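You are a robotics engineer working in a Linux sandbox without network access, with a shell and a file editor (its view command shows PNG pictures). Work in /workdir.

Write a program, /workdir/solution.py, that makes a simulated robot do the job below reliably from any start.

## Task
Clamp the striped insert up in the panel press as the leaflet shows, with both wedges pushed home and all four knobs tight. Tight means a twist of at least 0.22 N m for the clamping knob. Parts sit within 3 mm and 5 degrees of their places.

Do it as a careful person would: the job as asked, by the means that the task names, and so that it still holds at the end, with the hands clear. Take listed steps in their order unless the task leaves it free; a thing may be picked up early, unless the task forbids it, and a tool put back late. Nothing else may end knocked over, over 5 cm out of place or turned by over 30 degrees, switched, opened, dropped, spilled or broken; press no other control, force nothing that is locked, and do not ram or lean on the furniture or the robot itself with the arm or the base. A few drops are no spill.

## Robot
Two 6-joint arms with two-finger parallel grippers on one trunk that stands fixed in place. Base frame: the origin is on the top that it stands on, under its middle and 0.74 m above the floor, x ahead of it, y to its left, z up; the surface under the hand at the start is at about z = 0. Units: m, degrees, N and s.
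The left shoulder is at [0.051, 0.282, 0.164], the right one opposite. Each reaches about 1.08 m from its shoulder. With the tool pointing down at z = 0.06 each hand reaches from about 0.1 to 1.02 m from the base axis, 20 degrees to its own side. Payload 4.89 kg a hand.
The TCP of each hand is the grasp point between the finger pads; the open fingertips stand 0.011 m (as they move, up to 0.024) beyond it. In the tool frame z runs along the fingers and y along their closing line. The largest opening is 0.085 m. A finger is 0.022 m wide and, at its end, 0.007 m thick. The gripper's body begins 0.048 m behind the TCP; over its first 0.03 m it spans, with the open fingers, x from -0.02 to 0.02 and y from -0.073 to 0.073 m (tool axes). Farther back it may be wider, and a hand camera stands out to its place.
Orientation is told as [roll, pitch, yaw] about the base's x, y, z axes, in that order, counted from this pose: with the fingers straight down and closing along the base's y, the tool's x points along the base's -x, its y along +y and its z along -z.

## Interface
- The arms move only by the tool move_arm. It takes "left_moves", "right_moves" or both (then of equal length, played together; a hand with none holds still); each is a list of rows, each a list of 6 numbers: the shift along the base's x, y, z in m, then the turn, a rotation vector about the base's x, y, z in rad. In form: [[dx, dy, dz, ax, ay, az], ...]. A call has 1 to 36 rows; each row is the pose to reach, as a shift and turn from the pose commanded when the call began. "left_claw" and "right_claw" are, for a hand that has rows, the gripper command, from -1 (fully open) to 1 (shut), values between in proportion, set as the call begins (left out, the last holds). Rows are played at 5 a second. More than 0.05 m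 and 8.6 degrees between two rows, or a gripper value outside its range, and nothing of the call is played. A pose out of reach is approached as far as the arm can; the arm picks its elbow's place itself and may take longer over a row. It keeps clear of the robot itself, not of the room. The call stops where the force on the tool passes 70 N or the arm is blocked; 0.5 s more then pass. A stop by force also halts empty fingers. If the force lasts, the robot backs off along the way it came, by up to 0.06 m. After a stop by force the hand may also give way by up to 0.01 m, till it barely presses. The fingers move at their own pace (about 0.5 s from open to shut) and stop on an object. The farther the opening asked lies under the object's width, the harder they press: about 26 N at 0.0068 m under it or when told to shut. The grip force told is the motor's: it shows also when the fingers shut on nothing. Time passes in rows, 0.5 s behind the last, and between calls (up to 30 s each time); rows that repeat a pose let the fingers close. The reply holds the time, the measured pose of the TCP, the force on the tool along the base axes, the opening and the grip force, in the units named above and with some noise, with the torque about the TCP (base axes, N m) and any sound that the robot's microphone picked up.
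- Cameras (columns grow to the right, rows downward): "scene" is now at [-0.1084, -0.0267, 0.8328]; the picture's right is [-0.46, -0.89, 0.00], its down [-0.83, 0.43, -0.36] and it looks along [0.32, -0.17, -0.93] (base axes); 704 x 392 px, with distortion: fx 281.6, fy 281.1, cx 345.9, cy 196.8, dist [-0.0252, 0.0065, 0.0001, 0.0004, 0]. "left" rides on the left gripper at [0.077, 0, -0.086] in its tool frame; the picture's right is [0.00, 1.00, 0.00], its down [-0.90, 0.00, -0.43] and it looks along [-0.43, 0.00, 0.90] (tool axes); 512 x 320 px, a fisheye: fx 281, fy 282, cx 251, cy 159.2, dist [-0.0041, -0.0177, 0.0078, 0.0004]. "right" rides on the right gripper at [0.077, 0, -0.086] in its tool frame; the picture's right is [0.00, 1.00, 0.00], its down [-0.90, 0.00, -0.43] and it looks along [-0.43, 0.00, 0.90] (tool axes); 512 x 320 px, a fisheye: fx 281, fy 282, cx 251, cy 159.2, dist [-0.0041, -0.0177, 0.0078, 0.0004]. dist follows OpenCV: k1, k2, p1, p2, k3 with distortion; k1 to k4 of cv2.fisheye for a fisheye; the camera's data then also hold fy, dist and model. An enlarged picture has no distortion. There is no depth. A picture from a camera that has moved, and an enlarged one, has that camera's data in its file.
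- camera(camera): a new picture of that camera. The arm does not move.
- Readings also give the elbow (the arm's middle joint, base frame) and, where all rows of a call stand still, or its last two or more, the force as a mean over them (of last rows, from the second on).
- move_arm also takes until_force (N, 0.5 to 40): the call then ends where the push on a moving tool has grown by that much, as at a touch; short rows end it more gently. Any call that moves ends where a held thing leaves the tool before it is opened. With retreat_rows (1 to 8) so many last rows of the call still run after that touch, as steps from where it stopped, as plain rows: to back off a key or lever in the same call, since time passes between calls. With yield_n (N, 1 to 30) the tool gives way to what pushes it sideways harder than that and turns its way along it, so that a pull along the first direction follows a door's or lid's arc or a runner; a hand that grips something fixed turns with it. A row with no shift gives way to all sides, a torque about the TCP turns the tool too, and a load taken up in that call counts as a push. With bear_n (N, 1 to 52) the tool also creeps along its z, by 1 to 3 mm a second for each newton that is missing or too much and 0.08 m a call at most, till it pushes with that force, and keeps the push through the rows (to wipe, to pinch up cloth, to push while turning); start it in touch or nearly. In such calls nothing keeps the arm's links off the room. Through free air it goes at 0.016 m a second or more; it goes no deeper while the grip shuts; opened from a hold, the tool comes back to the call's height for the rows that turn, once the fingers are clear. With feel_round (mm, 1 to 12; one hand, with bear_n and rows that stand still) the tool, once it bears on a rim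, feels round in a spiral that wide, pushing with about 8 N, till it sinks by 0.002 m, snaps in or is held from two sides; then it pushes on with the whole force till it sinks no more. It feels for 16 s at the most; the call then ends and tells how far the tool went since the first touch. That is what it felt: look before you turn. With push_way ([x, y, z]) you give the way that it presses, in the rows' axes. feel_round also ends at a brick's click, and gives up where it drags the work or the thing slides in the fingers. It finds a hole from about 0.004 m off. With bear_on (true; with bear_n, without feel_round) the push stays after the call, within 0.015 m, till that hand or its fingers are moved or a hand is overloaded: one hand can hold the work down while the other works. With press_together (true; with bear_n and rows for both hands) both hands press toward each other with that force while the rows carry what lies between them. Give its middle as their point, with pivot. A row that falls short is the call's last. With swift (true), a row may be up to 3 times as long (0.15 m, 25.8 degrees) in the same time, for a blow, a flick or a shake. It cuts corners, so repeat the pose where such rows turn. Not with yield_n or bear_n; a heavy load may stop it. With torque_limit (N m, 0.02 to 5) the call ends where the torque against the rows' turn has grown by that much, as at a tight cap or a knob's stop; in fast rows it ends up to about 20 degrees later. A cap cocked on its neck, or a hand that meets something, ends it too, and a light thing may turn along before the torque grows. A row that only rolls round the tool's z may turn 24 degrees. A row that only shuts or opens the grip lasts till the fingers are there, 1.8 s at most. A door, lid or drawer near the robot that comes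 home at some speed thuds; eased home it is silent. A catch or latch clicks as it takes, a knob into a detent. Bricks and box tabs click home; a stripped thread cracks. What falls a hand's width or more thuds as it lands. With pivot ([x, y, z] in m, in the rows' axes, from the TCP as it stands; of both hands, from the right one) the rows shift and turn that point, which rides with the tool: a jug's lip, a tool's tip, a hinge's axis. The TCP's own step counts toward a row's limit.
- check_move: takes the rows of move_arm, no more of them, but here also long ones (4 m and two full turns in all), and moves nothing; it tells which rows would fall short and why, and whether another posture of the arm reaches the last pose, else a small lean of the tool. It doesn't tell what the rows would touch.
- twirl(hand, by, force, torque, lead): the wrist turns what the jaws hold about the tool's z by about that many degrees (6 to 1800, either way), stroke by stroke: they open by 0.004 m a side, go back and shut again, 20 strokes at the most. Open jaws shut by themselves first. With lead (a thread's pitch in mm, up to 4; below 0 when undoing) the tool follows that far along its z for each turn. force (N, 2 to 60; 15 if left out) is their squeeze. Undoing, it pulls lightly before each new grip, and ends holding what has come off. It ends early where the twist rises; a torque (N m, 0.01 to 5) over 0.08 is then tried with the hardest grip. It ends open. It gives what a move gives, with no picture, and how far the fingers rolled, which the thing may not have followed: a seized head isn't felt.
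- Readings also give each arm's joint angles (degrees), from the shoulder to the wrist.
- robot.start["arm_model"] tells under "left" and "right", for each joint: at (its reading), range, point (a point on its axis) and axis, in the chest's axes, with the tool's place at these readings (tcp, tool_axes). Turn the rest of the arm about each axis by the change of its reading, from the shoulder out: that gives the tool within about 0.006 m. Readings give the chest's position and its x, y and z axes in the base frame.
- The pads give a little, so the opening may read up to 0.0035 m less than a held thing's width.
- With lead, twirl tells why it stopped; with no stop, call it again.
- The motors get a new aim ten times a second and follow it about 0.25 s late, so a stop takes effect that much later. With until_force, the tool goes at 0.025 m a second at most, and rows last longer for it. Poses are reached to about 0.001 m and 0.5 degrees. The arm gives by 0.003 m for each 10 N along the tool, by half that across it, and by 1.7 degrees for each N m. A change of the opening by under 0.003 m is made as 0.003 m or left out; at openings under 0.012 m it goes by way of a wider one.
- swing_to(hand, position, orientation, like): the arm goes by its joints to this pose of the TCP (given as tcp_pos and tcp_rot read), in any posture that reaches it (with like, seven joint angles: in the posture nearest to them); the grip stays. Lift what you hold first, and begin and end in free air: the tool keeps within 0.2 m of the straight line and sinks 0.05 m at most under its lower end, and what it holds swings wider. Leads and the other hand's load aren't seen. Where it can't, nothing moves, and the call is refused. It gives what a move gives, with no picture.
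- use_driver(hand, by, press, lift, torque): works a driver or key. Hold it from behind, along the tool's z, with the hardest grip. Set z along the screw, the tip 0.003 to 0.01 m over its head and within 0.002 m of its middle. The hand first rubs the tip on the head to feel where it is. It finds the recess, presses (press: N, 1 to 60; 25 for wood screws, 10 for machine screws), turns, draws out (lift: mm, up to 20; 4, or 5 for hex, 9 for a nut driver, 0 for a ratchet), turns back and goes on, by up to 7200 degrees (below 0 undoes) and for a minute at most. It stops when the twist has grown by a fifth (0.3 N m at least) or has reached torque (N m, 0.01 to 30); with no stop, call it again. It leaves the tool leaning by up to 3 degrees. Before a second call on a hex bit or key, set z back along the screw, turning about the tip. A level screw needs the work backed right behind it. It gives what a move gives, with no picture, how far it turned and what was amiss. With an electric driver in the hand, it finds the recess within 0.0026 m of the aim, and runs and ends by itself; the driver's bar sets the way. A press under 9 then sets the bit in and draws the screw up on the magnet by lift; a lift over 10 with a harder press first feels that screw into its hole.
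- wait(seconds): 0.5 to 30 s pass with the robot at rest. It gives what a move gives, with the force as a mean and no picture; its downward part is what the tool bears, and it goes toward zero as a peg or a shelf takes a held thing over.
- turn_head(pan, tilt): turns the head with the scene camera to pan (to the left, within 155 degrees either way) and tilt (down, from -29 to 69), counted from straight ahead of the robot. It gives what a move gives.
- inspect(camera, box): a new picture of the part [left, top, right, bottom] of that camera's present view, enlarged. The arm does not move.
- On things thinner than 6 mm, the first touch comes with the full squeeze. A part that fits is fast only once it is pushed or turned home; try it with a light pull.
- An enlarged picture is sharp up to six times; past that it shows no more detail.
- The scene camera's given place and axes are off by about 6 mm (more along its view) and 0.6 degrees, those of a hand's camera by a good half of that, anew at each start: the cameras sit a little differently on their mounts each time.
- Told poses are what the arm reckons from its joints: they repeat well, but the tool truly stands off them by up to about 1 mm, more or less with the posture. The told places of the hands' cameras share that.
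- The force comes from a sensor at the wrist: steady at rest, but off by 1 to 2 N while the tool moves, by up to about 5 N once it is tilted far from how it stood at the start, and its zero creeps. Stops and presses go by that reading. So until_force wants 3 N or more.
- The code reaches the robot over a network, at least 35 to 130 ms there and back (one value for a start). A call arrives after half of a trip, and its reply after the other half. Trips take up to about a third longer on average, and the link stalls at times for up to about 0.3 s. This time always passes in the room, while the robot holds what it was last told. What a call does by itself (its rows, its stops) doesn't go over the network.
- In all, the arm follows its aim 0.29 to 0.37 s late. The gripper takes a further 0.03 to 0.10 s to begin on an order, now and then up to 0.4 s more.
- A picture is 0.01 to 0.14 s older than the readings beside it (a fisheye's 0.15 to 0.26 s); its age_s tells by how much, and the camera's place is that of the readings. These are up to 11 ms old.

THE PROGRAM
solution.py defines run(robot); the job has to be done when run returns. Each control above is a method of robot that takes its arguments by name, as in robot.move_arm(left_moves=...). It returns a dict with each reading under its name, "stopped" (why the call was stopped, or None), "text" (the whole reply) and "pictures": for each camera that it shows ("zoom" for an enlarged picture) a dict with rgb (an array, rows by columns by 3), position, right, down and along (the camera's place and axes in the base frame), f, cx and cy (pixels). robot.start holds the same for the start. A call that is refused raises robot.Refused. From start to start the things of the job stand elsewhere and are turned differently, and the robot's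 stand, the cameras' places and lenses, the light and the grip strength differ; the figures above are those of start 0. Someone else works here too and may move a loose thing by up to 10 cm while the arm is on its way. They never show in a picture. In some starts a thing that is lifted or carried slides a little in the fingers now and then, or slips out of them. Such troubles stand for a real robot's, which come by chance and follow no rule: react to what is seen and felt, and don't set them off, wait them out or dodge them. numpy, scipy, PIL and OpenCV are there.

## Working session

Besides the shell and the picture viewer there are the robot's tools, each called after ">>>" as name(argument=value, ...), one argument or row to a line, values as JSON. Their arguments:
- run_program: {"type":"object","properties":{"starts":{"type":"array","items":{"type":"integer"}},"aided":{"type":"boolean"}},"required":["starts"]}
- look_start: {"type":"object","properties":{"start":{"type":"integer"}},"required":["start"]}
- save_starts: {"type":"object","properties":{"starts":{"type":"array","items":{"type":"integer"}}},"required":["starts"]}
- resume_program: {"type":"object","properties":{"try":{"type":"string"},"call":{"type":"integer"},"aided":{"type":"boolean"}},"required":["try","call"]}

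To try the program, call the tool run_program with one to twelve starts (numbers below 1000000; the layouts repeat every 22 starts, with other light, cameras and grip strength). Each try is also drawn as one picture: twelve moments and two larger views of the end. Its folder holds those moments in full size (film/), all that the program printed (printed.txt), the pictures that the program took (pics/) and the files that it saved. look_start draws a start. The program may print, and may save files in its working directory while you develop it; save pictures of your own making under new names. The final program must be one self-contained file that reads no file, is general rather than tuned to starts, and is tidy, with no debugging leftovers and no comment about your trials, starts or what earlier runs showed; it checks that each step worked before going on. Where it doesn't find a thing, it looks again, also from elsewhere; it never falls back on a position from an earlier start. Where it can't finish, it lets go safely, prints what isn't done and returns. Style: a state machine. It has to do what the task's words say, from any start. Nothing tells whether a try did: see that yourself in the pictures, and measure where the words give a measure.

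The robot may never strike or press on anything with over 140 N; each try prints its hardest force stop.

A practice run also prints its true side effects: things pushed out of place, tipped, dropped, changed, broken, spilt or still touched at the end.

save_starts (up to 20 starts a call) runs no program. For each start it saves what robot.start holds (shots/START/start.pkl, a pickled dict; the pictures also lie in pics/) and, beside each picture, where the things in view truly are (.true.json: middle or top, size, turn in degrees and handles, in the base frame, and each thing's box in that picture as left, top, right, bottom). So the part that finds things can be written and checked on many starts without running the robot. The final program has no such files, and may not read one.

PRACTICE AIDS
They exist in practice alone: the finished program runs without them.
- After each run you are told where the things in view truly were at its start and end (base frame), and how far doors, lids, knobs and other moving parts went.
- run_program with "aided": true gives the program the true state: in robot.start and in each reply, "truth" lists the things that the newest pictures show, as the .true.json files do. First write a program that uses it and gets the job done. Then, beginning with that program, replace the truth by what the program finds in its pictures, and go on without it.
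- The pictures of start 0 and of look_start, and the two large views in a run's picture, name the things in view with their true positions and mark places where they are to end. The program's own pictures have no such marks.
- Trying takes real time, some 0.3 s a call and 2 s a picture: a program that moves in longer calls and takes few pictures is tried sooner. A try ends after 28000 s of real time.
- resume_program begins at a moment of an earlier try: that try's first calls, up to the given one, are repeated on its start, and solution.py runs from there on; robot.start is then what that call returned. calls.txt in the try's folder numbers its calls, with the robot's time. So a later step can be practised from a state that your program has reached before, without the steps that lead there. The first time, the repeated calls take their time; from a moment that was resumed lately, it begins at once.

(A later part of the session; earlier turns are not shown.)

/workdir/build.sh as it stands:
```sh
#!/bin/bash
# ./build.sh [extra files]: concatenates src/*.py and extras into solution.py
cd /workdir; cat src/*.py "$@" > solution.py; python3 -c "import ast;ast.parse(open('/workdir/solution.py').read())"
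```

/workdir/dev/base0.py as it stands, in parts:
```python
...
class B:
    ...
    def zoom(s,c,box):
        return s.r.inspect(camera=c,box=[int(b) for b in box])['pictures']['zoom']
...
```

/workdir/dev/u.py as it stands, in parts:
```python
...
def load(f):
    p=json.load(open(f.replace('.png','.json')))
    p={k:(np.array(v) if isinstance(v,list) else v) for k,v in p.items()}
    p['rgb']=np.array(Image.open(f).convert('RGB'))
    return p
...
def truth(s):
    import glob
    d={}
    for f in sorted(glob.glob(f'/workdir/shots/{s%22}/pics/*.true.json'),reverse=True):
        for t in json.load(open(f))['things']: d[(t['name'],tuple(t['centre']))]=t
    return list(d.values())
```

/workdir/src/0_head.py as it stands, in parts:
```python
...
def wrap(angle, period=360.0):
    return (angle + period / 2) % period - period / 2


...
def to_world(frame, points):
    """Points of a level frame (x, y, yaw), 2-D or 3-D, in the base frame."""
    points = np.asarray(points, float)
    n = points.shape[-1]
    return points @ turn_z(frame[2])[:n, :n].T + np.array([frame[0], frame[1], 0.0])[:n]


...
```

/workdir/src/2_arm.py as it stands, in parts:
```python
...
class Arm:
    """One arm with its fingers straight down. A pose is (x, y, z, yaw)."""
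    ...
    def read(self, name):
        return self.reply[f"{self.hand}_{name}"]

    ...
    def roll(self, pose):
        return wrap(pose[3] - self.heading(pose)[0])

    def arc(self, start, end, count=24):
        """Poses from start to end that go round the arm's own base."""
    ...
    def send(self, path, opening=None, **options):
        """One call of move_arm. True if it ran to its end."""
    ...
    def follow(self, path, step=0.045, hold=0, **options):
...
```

View /tmp/a.png

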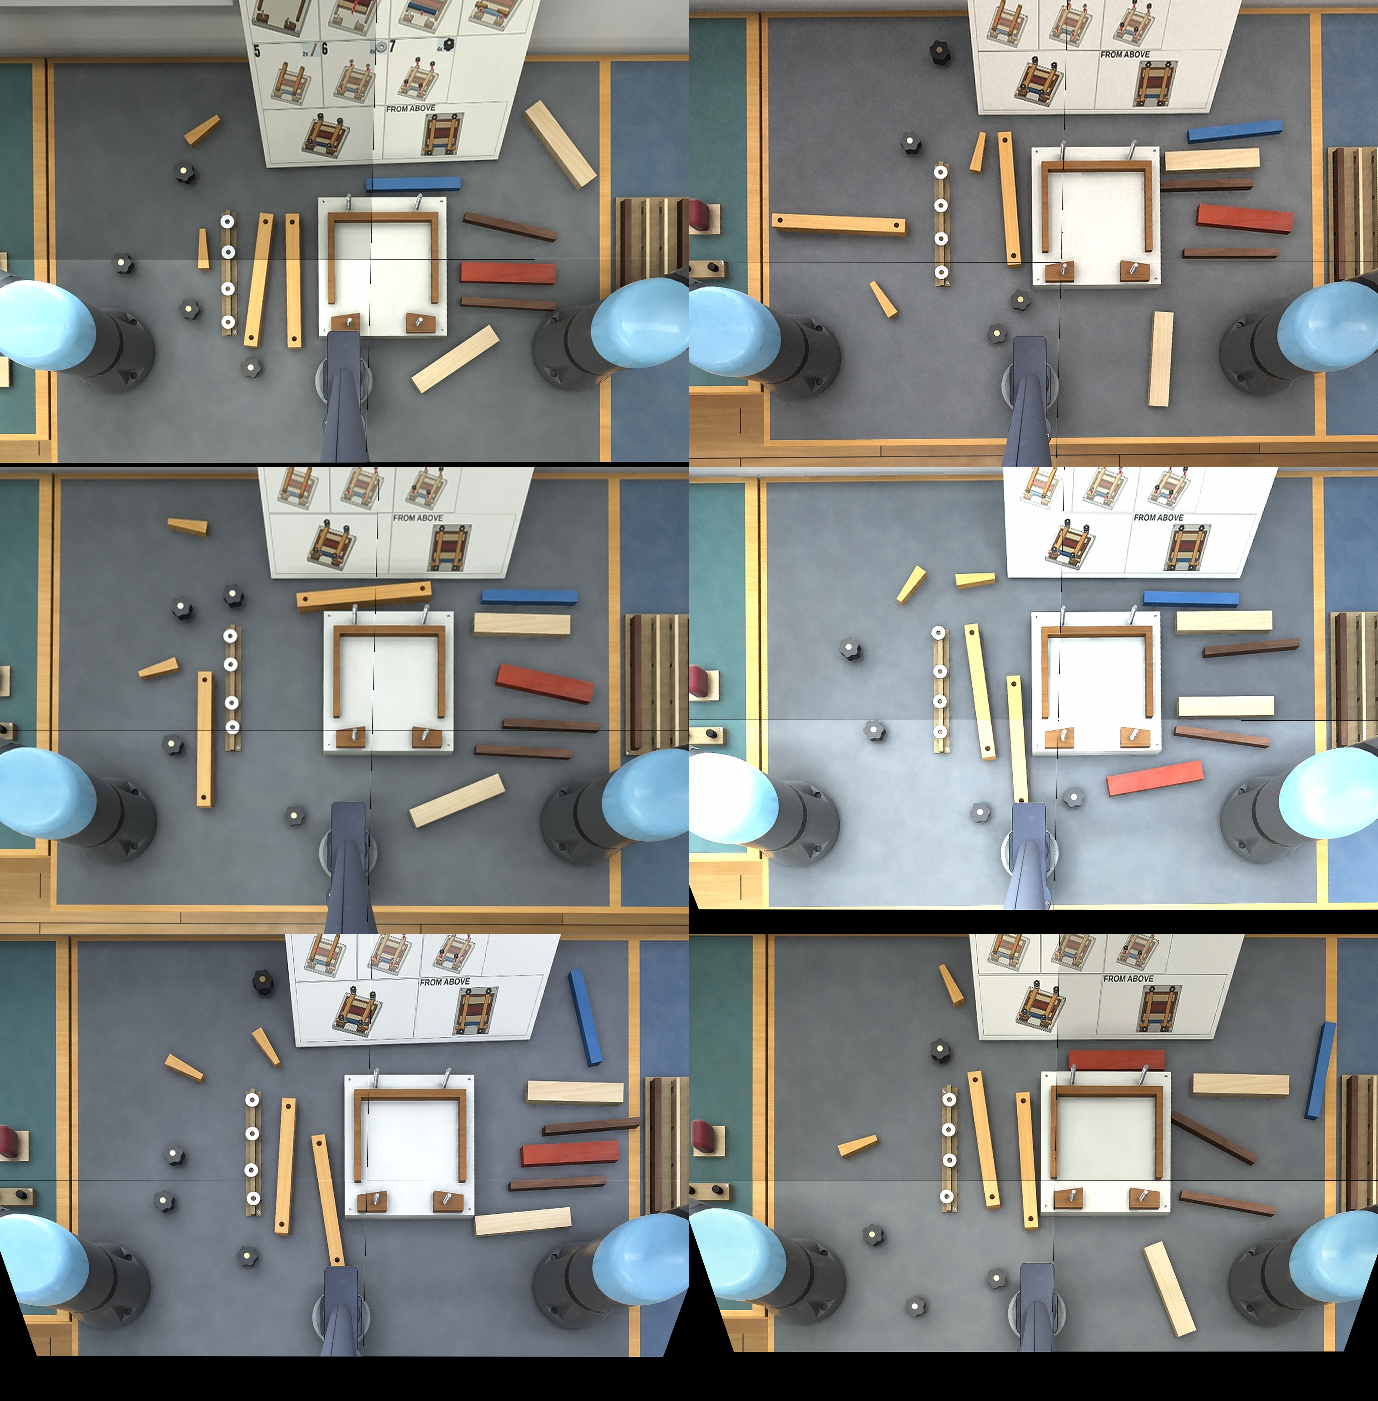

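```bash
cd /workdir
cat > src/1_shapes.py <<'E'
# ---------------------------------------------------------------- shapes

def box(x0, x1, y0, y1):
    return np.array([(x0, y0), (x1, y0), (x1, y1), (x0, y1)], float)


def ring(radius, count, centre=(0.0, 0.0)):
    angles = np.arange(count) * 2 * np.pi / count
    return np.column_stack([np.cos(angles), np.sin(angles)]) * np.reshape(radius, (-1, 1)) + centre


def mirrored(outline):
    return (outline * [1, -1])[::-1]


def along_outline(outline, spacing):
    """Points on a counter-clockwise outline, and the outward normal at each."""
    points, normals = [], []
    for a, b in zip(outline, np.roll(outline, -1, axis=0)):
        length = np.linalg.norm(b - a)
        count = max(1, round(length / spacing))
        points.append(a + np.outer((np.arange(count) + 0.5) / count, b - a))
        normals.append(np.tile([(b - a)[1] / length, (a - b)[0] / length], (count, 1)))
    return np.vstack(points), np.vstack(normals)


@dataclass
class Prism:
    """An upright convex body."""
    outline: np.ndarray
    foot: float
    top: float

    def placed(self, frame, lift=0.0):
        return Prism(to_world(frame, self.outline), self.foot + lift, self.top + lift)

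    def hides(self, eye, points, margin=0.001):
        """Which of the points it covers, seen from the eye."""
        edges = np.roll(self.outline, -1, axis=0) - self.outline
        normals = np.column_stack([edges[:, 1], -edges[:, 0], 0 * edges[:, 0]])
        normals /= np.linalg.norm(normals, axis=1)[:, None]
        offsets = np.r_[(normals[:, :2] * self.outline).sum(1), self.top, -self.foot] + margin
        normals = np.vstack([normals, [0, 0, 1], [0, 0, -1]])
        rate = (points - eye) @ normals.T
        rate[abs(rate) < 1e-9] = 1e-9
        share = (offsets - normals @ eye) / rate
        enter = np.where(rate < 0, share, 0).max(1)
        return enter < np.minimum(np.where(rate > 0, share, 1).min(1), 1)

    def rim(self, spacing=0.002):
        points = np.vstack([along_outline(self.outline, spacing)[0], self.outline])
        return np.column_stack([points, np.full(len(points), self.top)])


class Edges:
    """Points on the edges of a model. Lower edges show only where their side faces the eye."""

    def __init__(self):
        self.points, self.normals = np.zeros((0, 3)), np.zeros((0, 3))
        self.lower = np.zeros(0, bool)

    def add(self, outline, top, foot=None, spacing=0.005):
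        points, normals = along_outline(outline, spacing)
        for z, lower in ((top, False), (foot, True)):
            if z is not None:
                self.points = np.vstack([self.points, np.insert(points, 2, z, axis=1)])
                self.normals = np.vstack([self.normals, np.insert(normals, 2, 0.0, axis=1)])
                self.lower = np.r_[self.lower, np.full(len(points), lower)]
        return self


@dataclass(eq=False)
class Kind:
    """A kind of part. Its frame lies in the middle of its underside, x along its length."""
    name: str
    count: int
    outline: np.ndarray
    height: float
    tint: tuple = None
    period: float = 180.0
    edges: Edges = field(default_factory=Edges)

    @property
    def length(self):
        return float(np.ptp(self.outline[:, 0]))

    @property
    def width(self):
        return float(np.ptp(self.outline[:, 1]))


def wooden(name, count, outline, height, tint, period=180.0):
    """tint: log ratios of red to green, green to blue and green to the bench's green."""
    spacing = 0.002 if period == 360 else 0.003
    return Kind(name, count, outline, height, tint, period, Edges().add(outline, height, 0.0, spacing))


MAPLE = wooden("maple stave", 2, box(-0.085, 0.085, -0.017, 0.017), 0.014, (0.10, 0.22, 0.62))
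PADAUK = wooden("padauk stave", 1, box(-0.085, 0.085, -0.017, 0.017), 0.014, (0.72, 0.21, -0.40))
WALNUT = wooden("walnut strip", 2, box(-0.085, 0.085, -0.007, 0.007), 0.014, (0.26, 0.19, -0.38))
BAR = wooden("pressure bar", 1, box(-0.085, 0.085, -0.010, 0.010), 0.012, (-0.48, -0.35, 0.02))
CAUL = wooden("caul", 2, box(-0.119, 0.119, -0.012, 0.012), 0.020, (0.24, 0.47, 0.53))
WEDGE = wooden("wedge", 2, np.array([(-0.035, -0.005), (0.035, -0.01), (0.035, 0.01), (-0.035, 0.005)]),
               0.012, (0.27, 0.49, 0.45), period=360.0)
WASHER = Kind("washer", 4, ring(0.012, 40), 0.003, period=1.0)
KNOB = Kind("knob", 4, ring(0.018, 6), 0.024, period=60.0)
KINDS = (MAPLE, PADAUK, WALNUT, BAR, CAUL, WEDGE, WASHER, KNOB)

STUD_X, STUD_Y, STUD_TOP = 0.104, 0.060, 0.0685
PLATE_TOP, FENCE_TOP, FENCE_X = 0.024, 0.035, 0.078
RAIL_TOP = 0.011
STAR = ring(0.0165 + 0.0015 * np.cos(np.arange(48) * np.pi / 4), 48)

for _x in (-STUD_X, STUD_X):
    CAUL.edges.add(ring(0.005, 16, (_x, 0.0)), CAUL.height)
WASHER.edges.add(WASHER.outline, WASHER.height).add(ring(0.00425, 24), WASHER.height)
KNOB.edges.add(STAR, KNOB.height).add(ring(0.005, 48), KNOB.height)

# The press. Its frame lies on the bench amid the four studs, x towards the back fence.
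PLATE = box(-0.122, 0.124, -0.114, 0.114)
SIDE_FENCE = box(-0.066, 0.092, 0.086, 0.097)
BLOCK = np.array([(-0.118, 0.041), (-0.0837, 0.041), (-0.091, 0.092), (-0.118, 0.092)])
STUDS = [(x, y) for x in (STUD_X, -STUD_X) for y in (STUD_Y, -STUD_Y)]
PRESS_BODY = [Prism(PLATE, 0.0, PLATE_TOP),
              Prism(box(FENCE_X, 0.092, -0.097, 0.097), PLATE_TOP, FENCE_TOP),
              *(Prism(o, PLATE_TOP, FENCE_TOP) for o in (SIDE_FENCE, mirrored(SIDE_FENCE))),
              *(Prism(o, PLATE_TOP, 0.036) for o in (BLOCK, mirrored(BLOCK))),
              *(Prism(ring(0.0042, 8, stud), PLATE_TOP, STUD_TOP) for stud in STUDS)]
PRESS_EDGES = Edges().add(PLATE, PLATE_TOP).add(
    np.array([(-0.066, -0.097), (0.092, -0.097), (0.092, 0.097), (-0.066, 0.097),
              (-0.066, 0.086), (FENCE_X, 0.086), (FENCE_X, -0.086), (-0.066, -0.086)]),
    FENCE_TOP, PLATE_TOP, 0.004)
for _outline in (BLOCK, mirrored(BLOCK)):
    PRESS_EDGES.add(_outline, 0.036, PLATE_TOP, 0.003)
for _stud in STUDS:
    PRESS_EDGES.add(ring(0.0031, 12, _stud), STUD_TOP)


@dataclass(eq=False)
class Part:
    """A part, with the level frame (x, y, yaw) and the height of its underside."""
    kind: Kind
    frame: np.ndarray
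    z: float = 0.0
    score: float = 0.0

    @property
    def body(self):
        outline = ring(self.kind.length / 2, 12) if self.kind.tint is None else self.kind.outline
        return Prism(outline, 0.0, self.kind.height).placed(self.frame, self.z)

    @property
    def state(self):
        """x, y, z, yaw, pitch and roll."""
        return np.array([self.frame[0], self.frame[1], self.z, self.frame[2], 0.0, 0.0])

    def distance(self, point):
        return float(np.hypot(self.frame[0] - point[0], self.frame[1] - point[1]))


E
cat > src/3_vision.py <<'E'
# ---------------------------------------------------------------- pictures

class View:
    """An enlarged picture. mount (shift in m, turn in degrees) corrects the camera's told place."""

    def __init__(self, picture, mount=np.zeros(6), cover=()):
        self.rgb = np.asarray(picture["rgb"], np.float32)
        self.told_eye = np.array(picture["position"], float)
        self.told_axes = np.array([picture[name] for name in ("right", "down", "along")], float)
        self.focus = picture["f"]
        self.middle = np.array([picture["cx"], picture["cy"]], float)
        self.size = np.array(self.rgb.shape[1::-1])
        self.mount = np.array(mount, float)
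        self.cover = list(cover)
        self.logs = np.log(cv2.GaussianBlur(self.rgb, (0, 0), 0.7) + 20)

    @property
    def eye(self):
        return self.told_eye + self.mount[:3] @ self.told_axes

    def project(self, points, mount=None):
        mount = self.mount if mount is None else mount
        local = (points - self.told_eye) @ self.told_axes.T - mount[:3]
        local = local @ Rotation.from_rotvec(mount[3:], degrees=True).as_matrix().T
        return self.middle + self.focus * local[..., :2] / np.maximum(local[..., 2:], 1e-3)

    def shows(self, points, cover=(), border=4):
        pixels = self.project(points)
        seen = ((pixels > border) & (pixels < self.size - 1 - border)).all(-1)
        for prism in (*self.cover, *cover):
            seen[seen] = ~prism.hides(self.eye, points[seen])
        return seen

    def sample(self, image, pixels):
        pixels = np.clip(pixels, -9, 2000).astype(np.float32)
        return cv2.remap(image, pixels[..., 0], pixels[..., 1], cv2.INTER_LINEAR,
                         borderMode=cv2.BORDER_REPLICATE)


def posed(state, points):
    turn = Rotation.from_euler("ZYX", state[3:6], degrees=True).as_matrix()
    return points @ turn.T + state[:3]


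class EdgeProbe:
    """Colour steps across a model's edges in one view, and how they move with the unknowns."""

    def __init__(self, view, edges, state, spread, cover, least_reach):
        points = posed(state, edges.points)
        normals = posed(state, edges.points + edges.normals) - points
        facing = ((view.eye - points) * normals).sum(1) / np.linalg.norm(view.eye - points, axis=1)
        keep = view.shows(points, cover) & (~edges.lower | (facing > 0.08))
        model, normals = edges.points[keep], normals[keep]
        self.count = len(model)
        if not self.count:
            return
        pixels = view.project(points[keep], state[6:])
        tangent = view.project(points[keep] + 1e-4 * np.cross([0, 0, 1], normals), state[6:]) - pixels
        tangent /= np.linalg.norm(tangent, axis=1)[:, None]
        across = tangent[:, ::-1] * [1, -1]
        self.rates = np.zeros((self.count, 12))
        for k in np.flatnonzero(spread):
            moved = state + 1e-5 * np.eye(12)[k]
            self.rates[:, k] = ((view.project(posed(moved, model), moved[6:]) - pixels) * across).sum(1) / 1e-5
        reach = min(90.0, least_reach + 1.5 * np.linalg.norm(self.rates * spread, axis=1).max())
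        self.half = math.ceil(2 * reach)
        offsets = np.arange(-self.half, self.half + 1) / 2
        line = pixels[:, None] + offsets[:, None] * across[:, None]
        profile = sum(view.sample(view.logs, line + t * tangent[:, None]) for t in (-1.5, 0, 1.5)) / 3
        self.steps = np.linalg.norm(ndimage.gaussian_filter1d(profile, 1.6, axis=1, order=1), axis=2) * 2

    def merit(self, changes, blur):
        """How well each of these changes of the unknowns lays the edges on steps."""
        steps = ndimage.gaussian_filter1d(np.minimum(self.steps, 0.08), max(2 * blur, 0.5), axis=1)
        index = np.clip(np.rint(2 * changes @ self.rates.T).astype(int) + self.half, 0, 2 * self.half)
        return steps[np.arange(self.count), index].sum(1)

    def nearest(self):
        """Offset to the step that goes with each point, and whether there is one."""
        steps = self.steps
        offsets = np.arange(1 - self.half, self.half) / 2
        peaks = (steps[:, 1:-1] >= steps[:, :-2]) & (steps[:, 1:-1] > steps[:, 2:])
        best = (peaks * steps[:, 1:-1] / (1 + (offsets / 1.5) ** 2)).argmax(1)
        a, b, c = (steps[np.arange(self.count), best + k] for k in range(3))
        found = (b > 0.018) & (b >= a) & (b > c)
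        return offsets[best] + 0.25 * (a - c) / np.minimum(a - 2 * b + c, -1e-6) * found, found


@dataclass
class Fit:
    state: np.ndarray
    mount: np.ndarray
    support: float
    count: int

    @property
    def frame(self):
        return self.state[[0, 1, 3]]

    def holds(self, support=0.6, count=30):
        return self.support >= support and self.count >= count


def fit_edges(views, edges, state, spread, cover=(), mount_spread=np.zeros(6), search=True):
    """Lay a model's edges on the pictures: a random search within the spread, then least squares."""
    spread = np.r_[spread, mount_spread].astype(float)
    first = np.r_[state, views[0].mount].astype(float)
    state, free = first.copy(), spread > 0
    chance = np.random.default_rng(0)

    def probes(share, least_reach):
        made = (EdgeProbe(view, edges, state, spread * share, cover, least_reach) for view in views)
        return [probe for probe in made if probe.count]

    for share in (1.0, 0.5, 0.25, 0.12) if search else ():
        changes = chance.normal(size=(2500, 12)) * spread * share
        changes[0] = 0
        found = probes(share, 4)
        if found:
            blur = np.median(np.linalg.norm(found[0].rates * spread * share, axis=1)) / 4
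            state = state + changes[sum(probe.merit(changes, blur) for probe in found).argmax()]
    support, count = 0.0, 0
    for scale in (2.0, 1.5, 1.0, 0.7, 0.7):
        found = probes(1e-3, 2.5 + scale)
        if not found:
            break
        rates = np.vstack([probe.rates for probe in found])[:, free] * spread[free]
        offsets, valid = (np.concatenate(x) for x in zip(*(probe.nearest() for probe in found)))
        change, strayed = np.zeros(free.sum()), (state - first)[free] / spread[free]
        for _ in range(4):
            weights = 0.5 * valid / (1 + ((offsets - rates @ change) / scale) ** 2) ** 2
            change = np.linalg.solve((rates.T * weights) @ rates + np.eye(len(change)),
                                     rates.T @ (weights * offsets) - strayed)
        state[free] += change * spread[free]
        support, count = float(np.mean(valid & (abs(offsets - rates @ change) < 1.3))), len(offsets)
    return Fit(state[:6], state[6:], support, count)


class Plan:
    """The bench from above, put together from views, on a grid that runs along the base's x and y."""

    def __init__(self, views, low, high, cell, z=0.013, cover=()):
        self.low, self.cell = np.array(low, float), cell
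        axes = [np.arange(a, b, cell) for a, b in zip(low, high)]
        self.xy = np.stack(np.meshgrid(*axes, indexing="ij"), -1)
        points = np.insert(self.xy, 2, z, axis=2)
        shape = self.xy.shape[:2]
        self.rgb, self.bench = np.ones((*shape, 3), np.float32), np.ones((*shape, 3), np.float32)
        best = np.zeros(shape)
        for view in views:
            pixels = view.project(points)
            seen = view.shows(points.reshape(-1, 3), cover, border=2).reshape(shape)
            if seen.sum() < 200:
                continue
            rgb = view.sample(cv2.GaussianBlur(view.rgb, (0, 0), 0.7), pixels) + 4
            depth = np.minimum(pixels, view.size - pixels).min(-1) * seen
            take = depth > best
            self.rgb[take], self.bench[take], best[take] = rgb[take], self.bench_colour(rgb[seen]), depth[take]
        self.known = best > 0

    @staticmethod
    def bench_colour(colours):
        """The commonest grey that is neither white nor black."""
        grey = colours[(colours.max(1) < 1.3 * colours.min(1)) & (colours[:, 1] > 45) & (colours[:, 1] < 235)]
        if len(grey) < 50:
            return np.median(colours, axis=0)
        level = np.percentile(grey[:, 1], 35)
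        return np.median(grey[abs(np.log(grey[:, 1] / level)) < 0.25], axis=0)

    @staticmethod
    def tints(rgb):
        logs = np.log(rgb)
        return np.stack([logs[..., 0] - logs[..., 1], logs[..., 1] - logs[..., 2], logs[..., 1]], -1)

    @property
    def tint(self):
        return self.tints(self.rgb) - self.tints(self.bench)

    def likeness(self, tint):
        """From -0.5 to 0.5: how much each cell has this tint, in any light; 0 where unseen."""
        red_green, green_blue, green = tint
        seen, miss = self.tints(self.rgb), np.inf
        slack = np.array([0.04 + 0.17 * abs(red_green), 0.035 + 0.15 * abs(green_blue), 0.17])
        for light in (-0.3, -0.1, 0.12):
            gain = np.exp(np.array([green + red_green, green, green - green_blue]) + light)
            expected = self.tints(np.minimum(self.bench * gain.astype(np.float32), 259))
            miss = np.minimum(miss, (((seen - expected) / slack) ** 2).sum(-1))
        return ((1 / (1 + (miss / 5) ** 2) - 0.5) * self.known).astype(np.float32)

    def inside(self, outline, margin=0.0):
        mask = np.zeros(self.known.shape, np.uint8)
        corners = np.rint((outline - self.low)[:, ::-1] / self.cell).astype(np.int32)
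        cv2.fillPoly(mask, [corners], 1)
        if margin:
            cv2.polylines(mask, [corners], True, 1, 2 * round(margin / self.cell) + 1)
        return mask > 0

    def peaks(self, score, least, apart, count):
        """The cells of the highest scores, some way apart."""
        score, found = score.copy(), []
        while len(found) < count and score.max() > least:
            cell = np.unravel_index(score.argmax(), score.shape)
            found.append(cell)
            score[np.linalg.norm(self.xy - self.xy[cell], axis=-1) < apart] = -np.inf
        return found

    def rectangles(self, values, length, width, yaws):
        """For each cell: how well a rectangle there stands out from its four sides, and its yaw."""
        rows, columns = values.shape
        side = int(np.hypot(rows, columns)) | 1
        long, wide, band = (max(1, round(v / self.cell)) | 1 for v in (length, width, 0.005))
        gap = round(0.002 / self.cell)
        best, best_yaw = np.full(values.shape, -1, np.float32), np.zeros(values.shape)
        for yaw in yaws:
            turn = cv2.getRotationMatrix2D(((columns - 1) / 2, (rows - 1) / 2), -yaw, 1)
            turn[:, 2] += (side - columns) / 2, (side - rows) / 2
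            image = cv2.warpAffine(values, turn, (side, side))
            flank, end = cv2.blur(image, (band, long)), cv2.blur(image, (wide, band))
            out, ahead = (wide + band) // 2 + gap, (long + band) // 2 + gap
            flanks = [np.roll(flank, s * out, axis=1) for s in (1, -1)]
            ends = [np.roll(end, s * ahead, axis=0) for s in (1, -1)]
            inner = cv2.blur(image, (wide, long))
            score = inner - 0.5 * np.maximum(flanks[0] + flanks[1], ends[0] + ends[1])
            score = np.where(inner > 0, 0.7 * score + 0.6 * inner, -1)
            score = cv2.warpAffine(score, turn, (columns, rows), flags=cv2.WARP_INVERSE_MAP | cv2.INTER_LINEAR)
            better = score > best
            best[better], best_yaw[better] = score[better], yaw
        return best, best_yaw

    def band_mean(self, values, inner, outer):
        half = math.ceil(outer / self.cell)
        radius = np.hypot(*np.mgrid[-half:half + 1, -half:half + 1]) * self.cell
        kernel = ((radius >= inner) & (radius <= outer)).astype(np.float32)
        return cv2.filter2D(values.astype(np.float32), -1, kernel / kernel.sum())

    def roundness(self, radius):
        """For each cell: the share of a circle round it on which the colour steps along the radius."""
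        logs = cv2.GaussianBlur(np.log(self.rgb + 16), (0, 0), 0.7)
        slopes = [np.gradient(logs, axis=k) for k in (0, 1)]
        valid = ndimage.binary_erosion(self.known, iterations=2)
        total = np.zeros(self.known.shape, np.float32)
        for c, s in ring(1.0, 16):
            radial = np.linalg.norm(c * slopes[0] + s * slopes[1], axis=2)
            sideways = np.linalg.norm(c * slopes[1] - s * slopes[0], axis=2)
            step = (np.clip((radial - sideways) / 0.08, 0, 1) * valid).astype(np.float32)
            shift = np.float32([[1, 0, -s * radius / self.cell], [0, 1, -c * radius / self.cell]])
            total += cv2.warpAffine(step, shift, total.shape[::-1])
        return total / 16


def sharpest(views, part):
    """The view that shows most of the part."""
    points = posed(part.state, part.kind.edges.points)
    return max(views, key=lambda view: view.shows(points).mean() + 1e-5 * view.focus)


def refine(views, part, cover=(), slack=0.003, lift=0.0):
    """The part as its edges place it; its score is the share of them that are there."""
    kind = part.kind
    turn = {WASHER: 0.0, KNOB: 12.0, WEDGE: 4.0}.get(kind, 1.5)
    fits = []
    for flip in {WEDGE: (0, 180), KNOB: (0, 20, 40)}.get(kind, (0,)):
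        state = part.state + [0, 0, 0, flip, 0, 0]
        fits.append(fit_edges(views, kind.edges, state, [slack, slack, lift, turn, 0, 0], cover))
    fit = max(fits, key=lambda f: f.support)
    return Part(kind, fit.frame, fit.state[2], fit.support * min(1.0, 2.5 * fit.count / len(kind.edges.points)))


def find_parts(views, kinds, low, high, cover, z=0.0):
    """The likely parts of these kinds between two corners of the bench, best first."""
    parts = []
    plan = Plan(views, low, high, 0.002, z + 0.014, cover)
    for kind in kinds:
        if kind.tint is not None:
            values = plan.likeness(kind.tint)
            for other in parts:
                values[plan.inside(other.body.outline, 0.002)] *= 0.0 if other.kind is CAUL else 1.0
            width, step = (0.015, 10) if kind is WEDGE else (kind.width, 3)
            score, yaws = plan.rectangles(values, kind.length, width, np.arange(0, 180, step))
            rough = [Part(kind, np.array([*plan.xy[c], yaws[c]]), z, score[c])
                     for c in plan.peaks(score, 0.5, 0.025, kind.count + 4)]
        else:
            rests = z + (RAIL_TOP if kind is WASHER and not z else 0.0)
            fine = Plan(views, low, high, 0.001, rests + kind.height, cover)
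            if kind is WASHER:
                score = 0.6 * fine.roundness(0.012) + 0.4 * fine.roundness(0.00425)
            else:
                light = fine.tint[..., 2]
                plain = (light < 0.15) & (abs(fine.tint[..., :2]).max(-1) < 0.13) & fine.known
                score = fine.roundness(0.005) * fine.band_mean(plain, 0.008, 0.014) ** 2
            rough = [Part(kind, np.array([*fine.xy[c], 0.0]), rests, score[c])
                     for c in fine.peaks(score, 0.55, 0.02, kind.count + 2)]
        for guess in rough:
            part = refine([sharpest(views, guess)], guess, cover)
            fresh = all(not overlap(part, other) for other in parts)
            if part.score > (0.35 if kind is KNOB else 0.5) and part.distance(guess.frame) < 0.012 and fresh:
                part.score = (part.score + guess.score) / 2
                parts.append(part)
    return sorted(parts, key=lambda p: -p.score)


def overlap(one, other):
    """Whether two findings claim much of the same spot."""
    a, b = (np.float32(1000 * part.body.outline) for part in (one, other))
    return cv2.intersectConvexConvex(a, b)[0] > 0.3 * min(cv2.contourArea(a), cv2.contourArea(b))


def find_press(views):
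    """The press's frame, from the white plate with the fence on it, or None."""
    plan = Plan(views, (-0.05, -0.45), (0.75, 0.45), 0.004, PLATE_TOP)
    tint = plan.tint
    white = ((tint[..., 2] > 0.25) & (abs(tint[..., :2]).max(-1) < 0.17)) * plan.known - 0.5
    score, yaws = plan.rectangles(white.astype(np.float32), 0.246, 0.228, np.arange(-42, 45, 3))
    fits = [fit_edges(views, PRESS_EDGES, [*plan.xy[c], 0, yaws[c] + quarter, 0, 0], [0.004, 0.004, 0.006, 2, 0, 0])
            for c in plan.peaks(score, 0.2, 0.1, 2) for quarter in (0, 90, -90, 180)]
    best = max(fits, key=lambda fit: fit.support, default=None)
    return best if best and best.holds(0.55, 200) else None


E
cat > dev/lib.py <<'E'
import glob,sys,time
sys.path.insert(0,'/workdir/dev');sys.path.insert(0,'/workdir')
from u import load,truth,rect,tri,onz
from PIL import Image
exec(''.join(open(f).read() for f in sorted(glob.glob('/workdir/src/*.py'))))
np.set_printoptions(precision=4,suppress=True,linewidth=170)
def draw(view,edges,state,im=None,col=(0,255,0)):
    if im is None: im=view.rgb.astype(np.uint8).copy()
    for a in view.project(posed(state,edges.points[~edges.lower])):
        if abs(a).max()<2000: cv2.circle(im,(int(round(a[0])),int(round(a[1]))),0,col,-1)
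    return im
E
cat > dev/t_survey.py <<'E'
from lib import *
for d in sys.argv[1:]:
    s=int(d.split('start')[1]);t0=time.time()
    V=[View(load(f)) for f in sorted(glob.glob(d+'/pics/*zoom.png'))[:4]]
    f=find_press(V);t1=time.time()
    for v in V: v.mount[:3]=v.told_axes@[0,0,-f.state[2]]
    cover=[p.placed(f.frame) for p in PRESS_BODY]+[Prism(box(-.12,.073,-.027,.027),0,.107)]
    P=find_parts(V,KINDS,(-.12,-.62),(.72,.62),cover)
    print(s,f.state[:4],round(f.support,2),'t',round(t1-t0,1),round(time.time()-t1,1))
    T=truth(s);o=''
    for k in KINDS:
        o+=' '+k.name[:4]+':'
        for p in P:
            if p.kind is k:
                t=min((t for t in T if k.name in t['name']),key=lambda t:p.distance(t['centre']))
                dd=p.distance(t['centre'])
                o+=f"{p.score:.2f}"+(f"/{wrap(p.frame[2]-t['yaw']-(90 if k is CAUL else 0),k.period):.0f} " if dd<.025 else f"@{p.frame[0]:.2f},{p.frame[1]:.2f} ")
    print(o)
E
cd dev; python3 t_survey.py ../runs/006_start{2,4,6,8} > /tmp/o1 & python3 t_survey.py ../runs/006_start{9,11,16,17} ../runs/005_start{0,7} >/tmp/o2; wait; cat /tmp/o1 /tmp/o2
```

```text
2 [ 0.3092 -0.1279  0.0063 -0.0578] 0.96 t 1.6 20.8
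 mapl:0.91/-0 0.82/-0  pada:0.92/0  waln:0.90/0 0.89/0 0.60@0.28,-0.57  pres:0.90/-0  caul:0.88/0 0.74/-0  wedg:0.86/0 0.85/0 0.56@0.22,-0.53  wash:1.00/0 1.00/0 1.00/0 1.00/0  knob:1.00@0.46,0.24 0.98@0.11,0.13 0.98/2 0.97/3 0.76@0.11,0.36 0.69@0.02,-0.38 
4 [ 0.206  -0.0669 -0.0004  0.251 ] 0.85 t 1.7 20.0
 mapl:0.91/0 0.89/-0  pada:0.93/0  waln:0.92/-0 0.89/0 0.58@0.26,-0.51  pres:0.89/0  caul:0.77/-0 0.74/1 0.56@0.30,0.54  wedg:0.87/1 0.81/1 0.55@0.56,-0.47 0.52@-0.02,-0.47  wash:1.00/0 1.00/0 1.00/0 1.00/0 0.69@0.61,-0.19  knob:1.00@0.13,0.28 1.00/-5 1.00/-2 0.99@0.03,0.17 0.73@0.02,-0.37 0.72@0.11,0.38 
6 [ 0.2975 -0.1108 -0.0029  0.4949] 0.95 t 1.6 18.6
 mapl:0.92/0 0.82/1  pada:0.92/0  waln:0.86/0 0.82/0 0.58@0.27,-0.56  pres:0.89/0  caul:0.89/1 0.88/0  wedg:0.86/1 0.75/1 0.60@0.21,-0.52 0.56@-0.01,-0.52 0.56@0.64,-0.51  wash:1.00/0 1.00/0 1.00/0 1.00/0  knob:0.99@0.43,0.22 0.98/3 0.98@0.59,0.17 0.96/-1 0.77@0.10,0.38 
8 [ 0.2966 -0.0709  0.0056 -0.07  ] 0.67 t 1.9 13.1
 mapl:0.92/-1 0.87/-1  pada:0.91/-0  waln:0.92/0 0.92/-0 0.61@0.26,-0.52  pres:0.90/0  caul:0.88/0 0.87/-1 0.61@0.30,0.53  wedg:0.86/-0 0.85/-0 0.59@-0.11,-0.08 0.58@0.64,0.54 0.56@0.64,-0.49  wash:1.00/0 1.00/0 1.00/0 1.00/0  knob:1.00/3 0.99@0.45,0.20 0.99/0 0.96@0.06,0.09 0.79@0.10,0.37 0.61@0.00,-0.38 
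9 [ 0.2967 -0.1103  0.0034  0.5065] 0.97 t 1.4 22.8
 mapl:0.93/1 0.93/0  pada:0.94/0  waln:0.90/0 0.89/0 0.61@0.27,-0.56  pres:0.88/1  caul:0.81/1 0.74/1  wedg:0.86/1 0.84/1 0.55@0.64,0.51  wash:1.00/0 1.00/0 0.99/0 0.98/0  knob:1.00/3 0.99@0.36,0.33 0.98@0.07,0.09 0.97/2 0.71@0.10,0.38 
11 [ 0.2884 -0.1133  0.0088  0.0986] 0.74 t 2.1 21.4
 mapl:0.92/0 0.91/0  pada:0.95/-0  waln:0.90/0 0.88/-0 0.58@0.27,-0.56  pres:0.91/-0  caul:0.77/-0 0.77/-0  wedg:0.89/0 0.77/-0 0.56@0.21,-0.52  wash:1.00/0 1.00/0 1.00/0 1.00/0  knob:1.00@0.29,0.30 0.99/-3 0.99/0 0.99@0.59,0.14 0.71@0.10,0.38 0.69@0.01,0.38 
16 [ 0.2594 -0.0721  0.0023 -0.0832] 0.96 t 1.7 18.8
 mapl:0.88/0 0.81/0  pada:0.93/-0  waln:0.90/0 0.87/-0 0.62@0.27,-0.52  pres:0.90/-0  caul:0.93/0 0.76/-0  wedg:0.87/-0 0.84/-0  wash:1.00/0 1.00/0 1.00/0 1.00/0 0.66@0.67,-0.20  knob:0.99@0.23,0.34 0.99/0 0.99/-2 0.97@0.51,0.25 0.79@0.11,0.37 0.69@0.02,-0.37 Traceback (most recent call last):
  File "/workdir/dev/t_survey.py", line 6, in <module>
    for v in V: v.mount[:3]=v.told_axes@[0,0,-f.state[2]]
                                              ^^^^^^^
AttributeError: 'NoneType' object has no attribute 'state'
```

```bash
cd /workdir; sed -i 's/\[0.004, 0.004, 0.006, 2, 0, 0\]/[0.008, 0.006, 0.006, 1.5, 0, 0]/; s/for share in (1.0, 0.5, 0.25, 0.12) if search/for share in (1.0, 0.6, 0.35, 0.2, 0.1) if search/' src/3_vision.py
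cat > /tmp/t.py <<'E'
import sys; sys.path.insert(0,'/workdir/dev')
from lib import *
for d in sorted(glob.glob('runs/00[56]_start*')):
    V=[View(load(f)) for f in sorted(glob.glob(d+'/pics/*zoom.png'))[:4]]
    f=find_press(V);print(d,f and (f.state[:4],round(f.support,2)))
p=load('runs/002_start4/pics/003_zoom.png')
a,b=onz(p,187,372,0.002),onz(p,504,363,0.002);print(a,b,np.linalg.norm(a-b))
for z in (.2,.24,.26,.28):
    c,d=onz(p,172,148,z),onz(p,520,141,z);print(c,d,np.linalg.norm(c-d),np.linalg.norm(c-a))
E
python3 /tmp/t.py
cat > dev/exp3.py <<'E'
def run(robot):
    a=Arm(robot,'right')
    a.follow([[*a.aim[:2],.38,0]]); a.follow(a.arc(a.aim,[.3,-.1,.5,170]))
    a.follow(a.arc(a.aim,[.33,0,.66,180]))
    robot.turn_head(pan=0,tilt=18)
    for w in (0,.028,.042,.085):
        a.send([a.aim]*6,opening=w); print(a.pose,a.width)
        robot.inspect(camera='scene',box=[346-90,196-35,346+90,196+75])
    a.follow([[.33,0,.66,90]],opening=0.03,hold=3);print(a.pose,a.width)
    robot.inspect(camera='scene',box=[346-130,196-75,346+130,196+75])
E
./build.sh dev/exp3.py
```

```text
runs/005_start0 (array([ 0.3053, -0.0909,  0.0132,  0.45  ]), 0.57)
runs/005_start7 (array([ 0.3131, -0.113 , -0.0177, -0.1927]), 0.95)
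runs/006_start11 (array([ 0.3   , -0.1132,  0.0093,  0.0959]), 0.99)
runs/006_start16 (array([ 0.2594, -0.0721,  0.0023, -0.083 ]), 0.96)
runs/006_start17 None
runs/006_start2 (array([ 0.3092, -0.1279,  0.0064, -0.0572]), 0.96)
runs/006_start4 (array([ 0.206 , -0.0669, -0.0004,  0.2506]), 0.85)
runs/006_start6 (array([ 0.2975, -0.1108, -0.0029,  0.4945]), 0.95)
runs/006_start8 (array([ 0.2965, -0.0709,  0.0057, -0.0927]), 0.67)
runs/006_start9 (array([ 0.2967, -0.1103,  0.0034,  0.506 ]), 0.97)
[0.395  0.1399 0.002 ] [ 0.4088 -0.2799  0.002 ] 0.42004044551756553
[0.6121 0.1578 0.2   ] [ 0.6256 -0.2972  0.2   ] 0.4552204788187834 0.29430403006600286
[0.5699 0.1482 0.24  ] [ 0.5826 -0.2791  0.24  ] 0.4274504328331935 0.2954316107487724
[0.5488 0.1434 0.26  ] [ 0.5611 -0.27    0.26  ] 0.41356540984039847 0.30035876140031365
[0.5277 0.1385 0.28  ] [ 0.5396 -0.261   0.28  ] 0.39968038684760354 0.3080362136366709
```

>>> run_program(
  starts=[1],
)

```text
start 1: the program ran to its end; ended at 22 s after 15 calls; force stops 0; side effects: none; picture: runs/007_start1/film.png
truly, at the start (base frame, m): maple stave middle [0.168, -0.282, 0.007], turned -95.0 degrees; walnut strip middle [0.221, -0.394, 0.007], turned 88.0 degrees; padauk stave middle [0.318, -0.307, 0.007], turned -93.0 degrees; walnut strip middle [0.363, -0.302, 0.007], turned -90.0 degrees; maple stave middle [0.408, -0.289, 0.007], turned -87.0 degrees; pressure bar middle [0.555, -0.366, 0.006], turned -38.0 degrees; wedge middle [0.462, 0.119, 0.006], turned 106.0 degrees; caul middle [0.258, 0.1, 0.01], turned -90.0 degrees; wedge middle [0.439, -0.012, 0.006], turned 87.0 degrees; caul middle [0.275, 0.15, 0.01], turned -90.0 degrees; thick washer middle [0.225, 0.208, 0.013],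 turned -84.0 degrees; thick washer middle [0.27, 0.208, 0.013], turned -90.0 degrees; thick washer middle [0.319, 0.209, 0.013], turned -87.0 degrees; thick washer middle [0.38, 0.205, 0.013], turned -94.0 degrees; clamping knob middle [0.415, 0.284, 0.012], turned 151.0 degrees; clamping knob middle [0.106, 0.207, 0.012], turned 50.0 degrees
truly, at the end (base frame, m): maple stave middle [0.168, -0.282, 0.007], turned -95.0 degrees; walnut strip middle [0.221, -0.394, 0.007], turned 88.0 degrees; padauk stave middle [0.318, -0.307, 0.007], turned -93.0 degrees; walnut strip middle [0.363, -0.302, 0.007], turned -90.0 degrees; maple stave middle [0.408, -0.289, 0.007], turned -87.0 degrees; pressure bar middle [0.555, -0.366, 0.006], turned -38.0 degrees; wedge middle [0.462, 0.119, 0.006], turned 106.0 degrees; caul middle [0.258, 0.1, 0.01], turned -90.0 degrees; wedge middle [0.439, -0.012, 0.006], turned 87.0 degrees; caul middle [0.275, 0.15, 0.01], turned -90.0 degrees; thick washer middle [0.225, 0.208, 0.013], turned -84.0 degrees; thick washer middle [0.27, 0.208, 0.013], turned -90.0 degrees; thick washer middle [0.319, 0.209, 0.013], turned -87.0 degrees; thick washer middle [0.38, 0.205, 0.013], turned -94.0 degrees; clamping knob middle [0.415, 0.284, 0.012], turned 151.0 degrees; clamping knob middle [0.106, 0.207, 0.012], turned 50.0 degrees
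[ 3.282e-01 -7.300e-03  6.487e-01  1.793e+02] 0.0
[ 3.282e-01 -7.300e-03  6.487e-01  1.793e+02] 0.0279
[ 3.282e-01 -7.300e-03  6.487e-01  1.793e+02] 0.042
[ 3.282e-01 -7.300e-03  6.486e-01  1.793e+02] 0.0853
[ 3.283e-01 -5.800e-03  6.507e-01  1.499e+02] 0.0296
```

```bash
cd /workdir; cat > /tmp/t.py <<'E'
import sys; sys.path.insert(0,'/workdir/dev')
from lib import *
d=sorted(glob.glob('runs/*'))[-1];o=[]
for i,f in enumerate(sorted(glob.glob(d+'/pics/*zoom.png'))):
    v=View(load(f));res=.00025 if i<4 else .0005
    ys,zs=np.meshgrid(np.arange(400)*-res+(.09 if i<4 else .1),np.arange(560)*-res+.66-.035+560*res)
    im=v.sample(v.rgb,v.project(np.stack([ys*0+.33-.011,ys,zs],-1)));im=(255*(im/255)**.6).astype(np.uint8)
    for k in range(-10,30):
        c=(255,0,0) if k==0 else (0,200,0)
        y=int(round((zs[0,0]-.66-k*.01)/res));x=int(round((ys[0,0]-k*.01)/res))
        if 0<=y<560: im[y,::4]=c
        if 0<=x<400: im[::4,x]=c
    o.append(im)
Image.fromarray(np.hstack(o)).save('/tmp/a.png')
E
python3 /tmp/t.py
```

```text
(no output)
```

View /tmp/a.png

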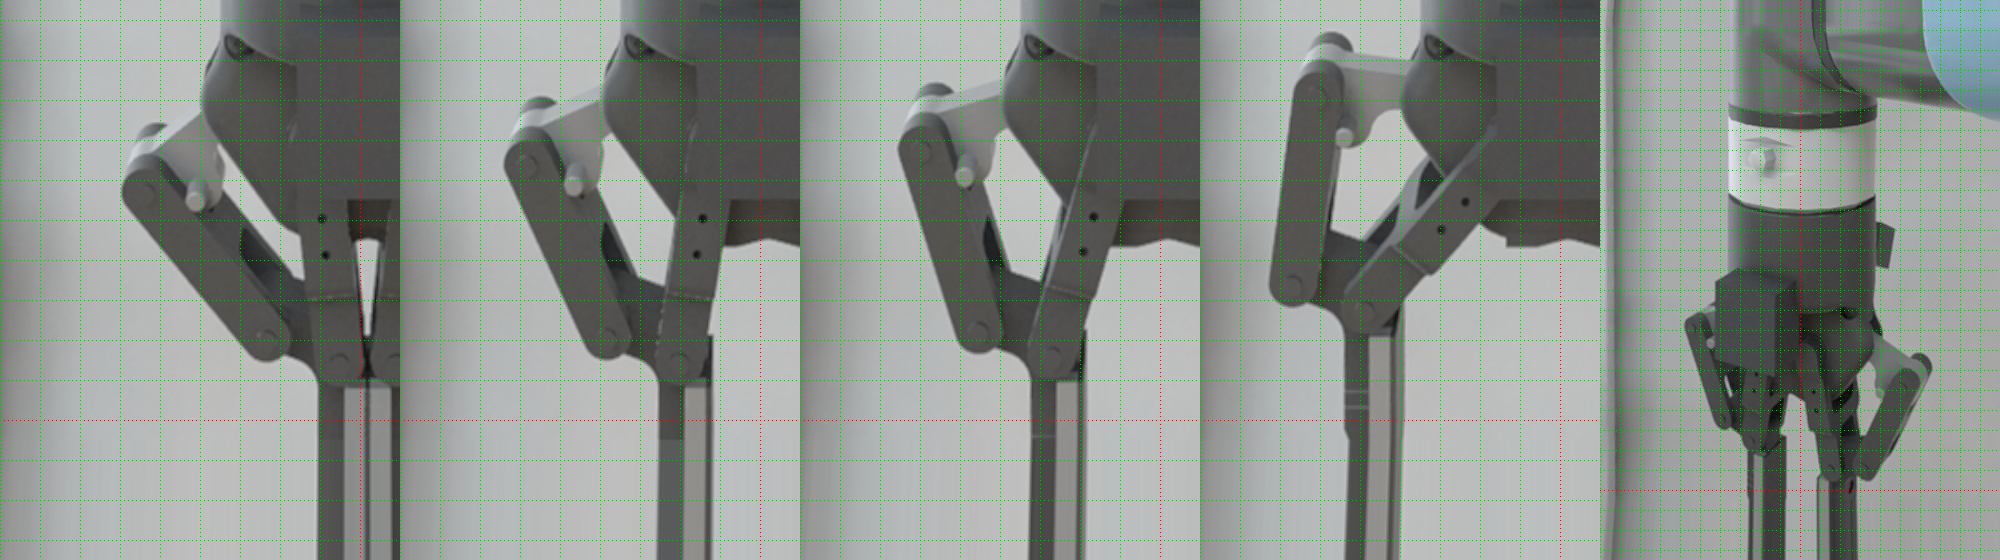

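```bash
cd /workdir
cat > dev/exp3.py <<'E'
def run(robot):
    a=Arm(robot,'right')
    a.follow([[*a.aim[:2],.38,0]]); a.follow(a.arc(a.aim,[.3,-.15,.5,170]))
    a.follow(a.arc(a.aim,[.3,-.15,.6,160]))
    robot.turn_head(pan=-20,tilt=30)
    for w in (0,.028,.042,.085):
        a.send([a.aim]*6,opening=w); print(a.pose,a.width)
        robot.inspect(camera='scene',box=[346-70,196-38,346+70,196+40])
    a.follow([[.3,-.15,.58,70]],opening=0.03,hold=3);print(a.pose,a.width)
    robot.inspect(camera='scene',box=[346-130,196-85,346+130,196+55])
E
./build.sh dev/exp3.py
cat > /tmp/t.py <<'E'
import sys; sys.path.insert(0,'/workdir/dev')
from lib import *
for d in ('runs/005_start0','runs/006_start17','runs/006_start8'):
    views=[View(load(f)) for f in sorted(glob.glob(d+'/pics/*zoom.png'))[:4]]
    plan = Plan(views, (-0.05, -0.45), (0.75, 0.45), 0.004, PLATE_TOP)
    tint = plan.tint
    white = ((tint[..., 2] > 0.25) & (abs(tint[..., :2]).max(-1) < 0.17)) * plan.known - 0.5
    score, yaws = plan.rectangles(white.astype(np.float32), 0.246, 0.228, np.arange(-42, 45, 3))
    print([(plan.xy[c],yaws[c],score[c]) for c in plan.peaks(score,0.2,0.1,2)])
E
python3 /tmp/t.py
```

```text
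[(array([ 0.314, -0.098]), np.float64(3.0), np.float32(0.51104337)), (array([ 0.606, -0.198]), np.float64(-12.0), np.float32(0.37541288))]
[(array([ 0.31 , -0.106]), np.float64(0.0), np.float32(0.48955372)), (array([ 0.61 , -0.002]), np.float64(6.0), np.float32(0.37363064))]
[(array([ 0.302, -0.054]), np.float64(-3.0), np.float32(0.5141965)), (array([ 0.638, -0.214]), np.float64(-9.0), np.float32(0.38582227))]
```

>>> run_program(
  starts=[1],
)

```text
start 1: the program ran to its end; ended at 23 s after 15 calls; force stops 0; side effects: none; picture: runs/008_start1/film.png
truly, at the start (base frame, m): maple stave middle [0.168, -0.282, 0.007], turned -95.0 degrees; walnut strip middle [0.221, -0.394, 0.007], turned 88.0 degrees; padauk stave middle [0.318, -0.307, 0.007], turned -93.0 degrees; walnut strip middle [0.363, -0.302, 0.007], turned -90.0 degrees; maple stave middle [0.408, -0.289, 0.007], turned -87.0 degrees; pressure bar middle [0.555, -0.366, 0.006], turned -38.0 degrees; wedge middle [0.462, 0.119, 0.006], turned 106.0 degrees; caul middle [0.258, 0.1, 0.01], turned -90.0 degrees; wedge middle [0.439, -0.012, 0.006], turned 87.0 degrees; caul middle [0.275, 0.15, 0.01], turned -90.0 degrees; thick washer middle [0.225, 0.208, 0.013], turned -84.0 degrees; thick washer middle [0.27, 0.208, 0.013], turned -90.0 degrees; thick washer middle [0.319, 0.209, 0.013], turned -87.0 degrees; thick washer middle [0.38, 0.205, 0.013], turned -94.0 degrees; clamping knob middle [0.415, 0.284, 0.012], turned 151.0 degrees; clamping knob middle [0.106, 0.207, 0.012], turned 50.0 degrees
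truly, at the end (base frame, m): maple stave middle [0.168, -0.282, 0.007], turned -95.0 degrees; walnut strip middle [0.221, -0.394, 0.007], turned 88.0 degrees; padauk stave middle [0.318, -0.307, 0.007], turned -93.0 degrees; walnut strip middle [0.363, -0.302, 0.007], turned -90.0 degrees; maple stave middle [0.408, -0.289, 0.007], turned -87.0 degrees; pressure bar middle [0.555, -0.366, 0.006], turned -38.0 degrees; wedge middle [0.462, 0.119, 0.006], turned 106.0 degrees; caul middle [0.258, 0.1, 0.01], turned -90.0 degrees; wedge middle [0.439, -0.012, 0.006], turned 87.0 degrees; caul middle [0.275, 0.15, 0.01], turned -90.0 degrees; thick washer middle [0.225, 0.208, 0.013], turned -84.0 degrees; thick washer middle [0.27, 0.208, 0.013], turned -90.0 degrees; thick washer middle [0.319, 0.209, 0.013], turned -87.0 degrees; thick washer middle [0.38, 0.205, 0.013], turned -94.0 degrees; clamping knob middle [0.415, 0.284, 0.012], turned 151.0 degrees; clamping knob middle [0.106, 0.207, 0.012], turned 50.0 degrees
[ 2.996e-01 -1.503e-01  5.995e-01  1.598e+02] 0.0
[ 2.996e-01 -1.503e-01  5.995e-01  1.598e+02] 0.0279
[ 2.996e-01 -1.503e-01  5.995e-01  1.598e+02] 0.042
[ 2.996e-01 -1.503e-01  5.995e-01  1.598e+02] 0.0853
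[ 0.2999 -0.1504  0.5799 70.2   ] 0.0296
```

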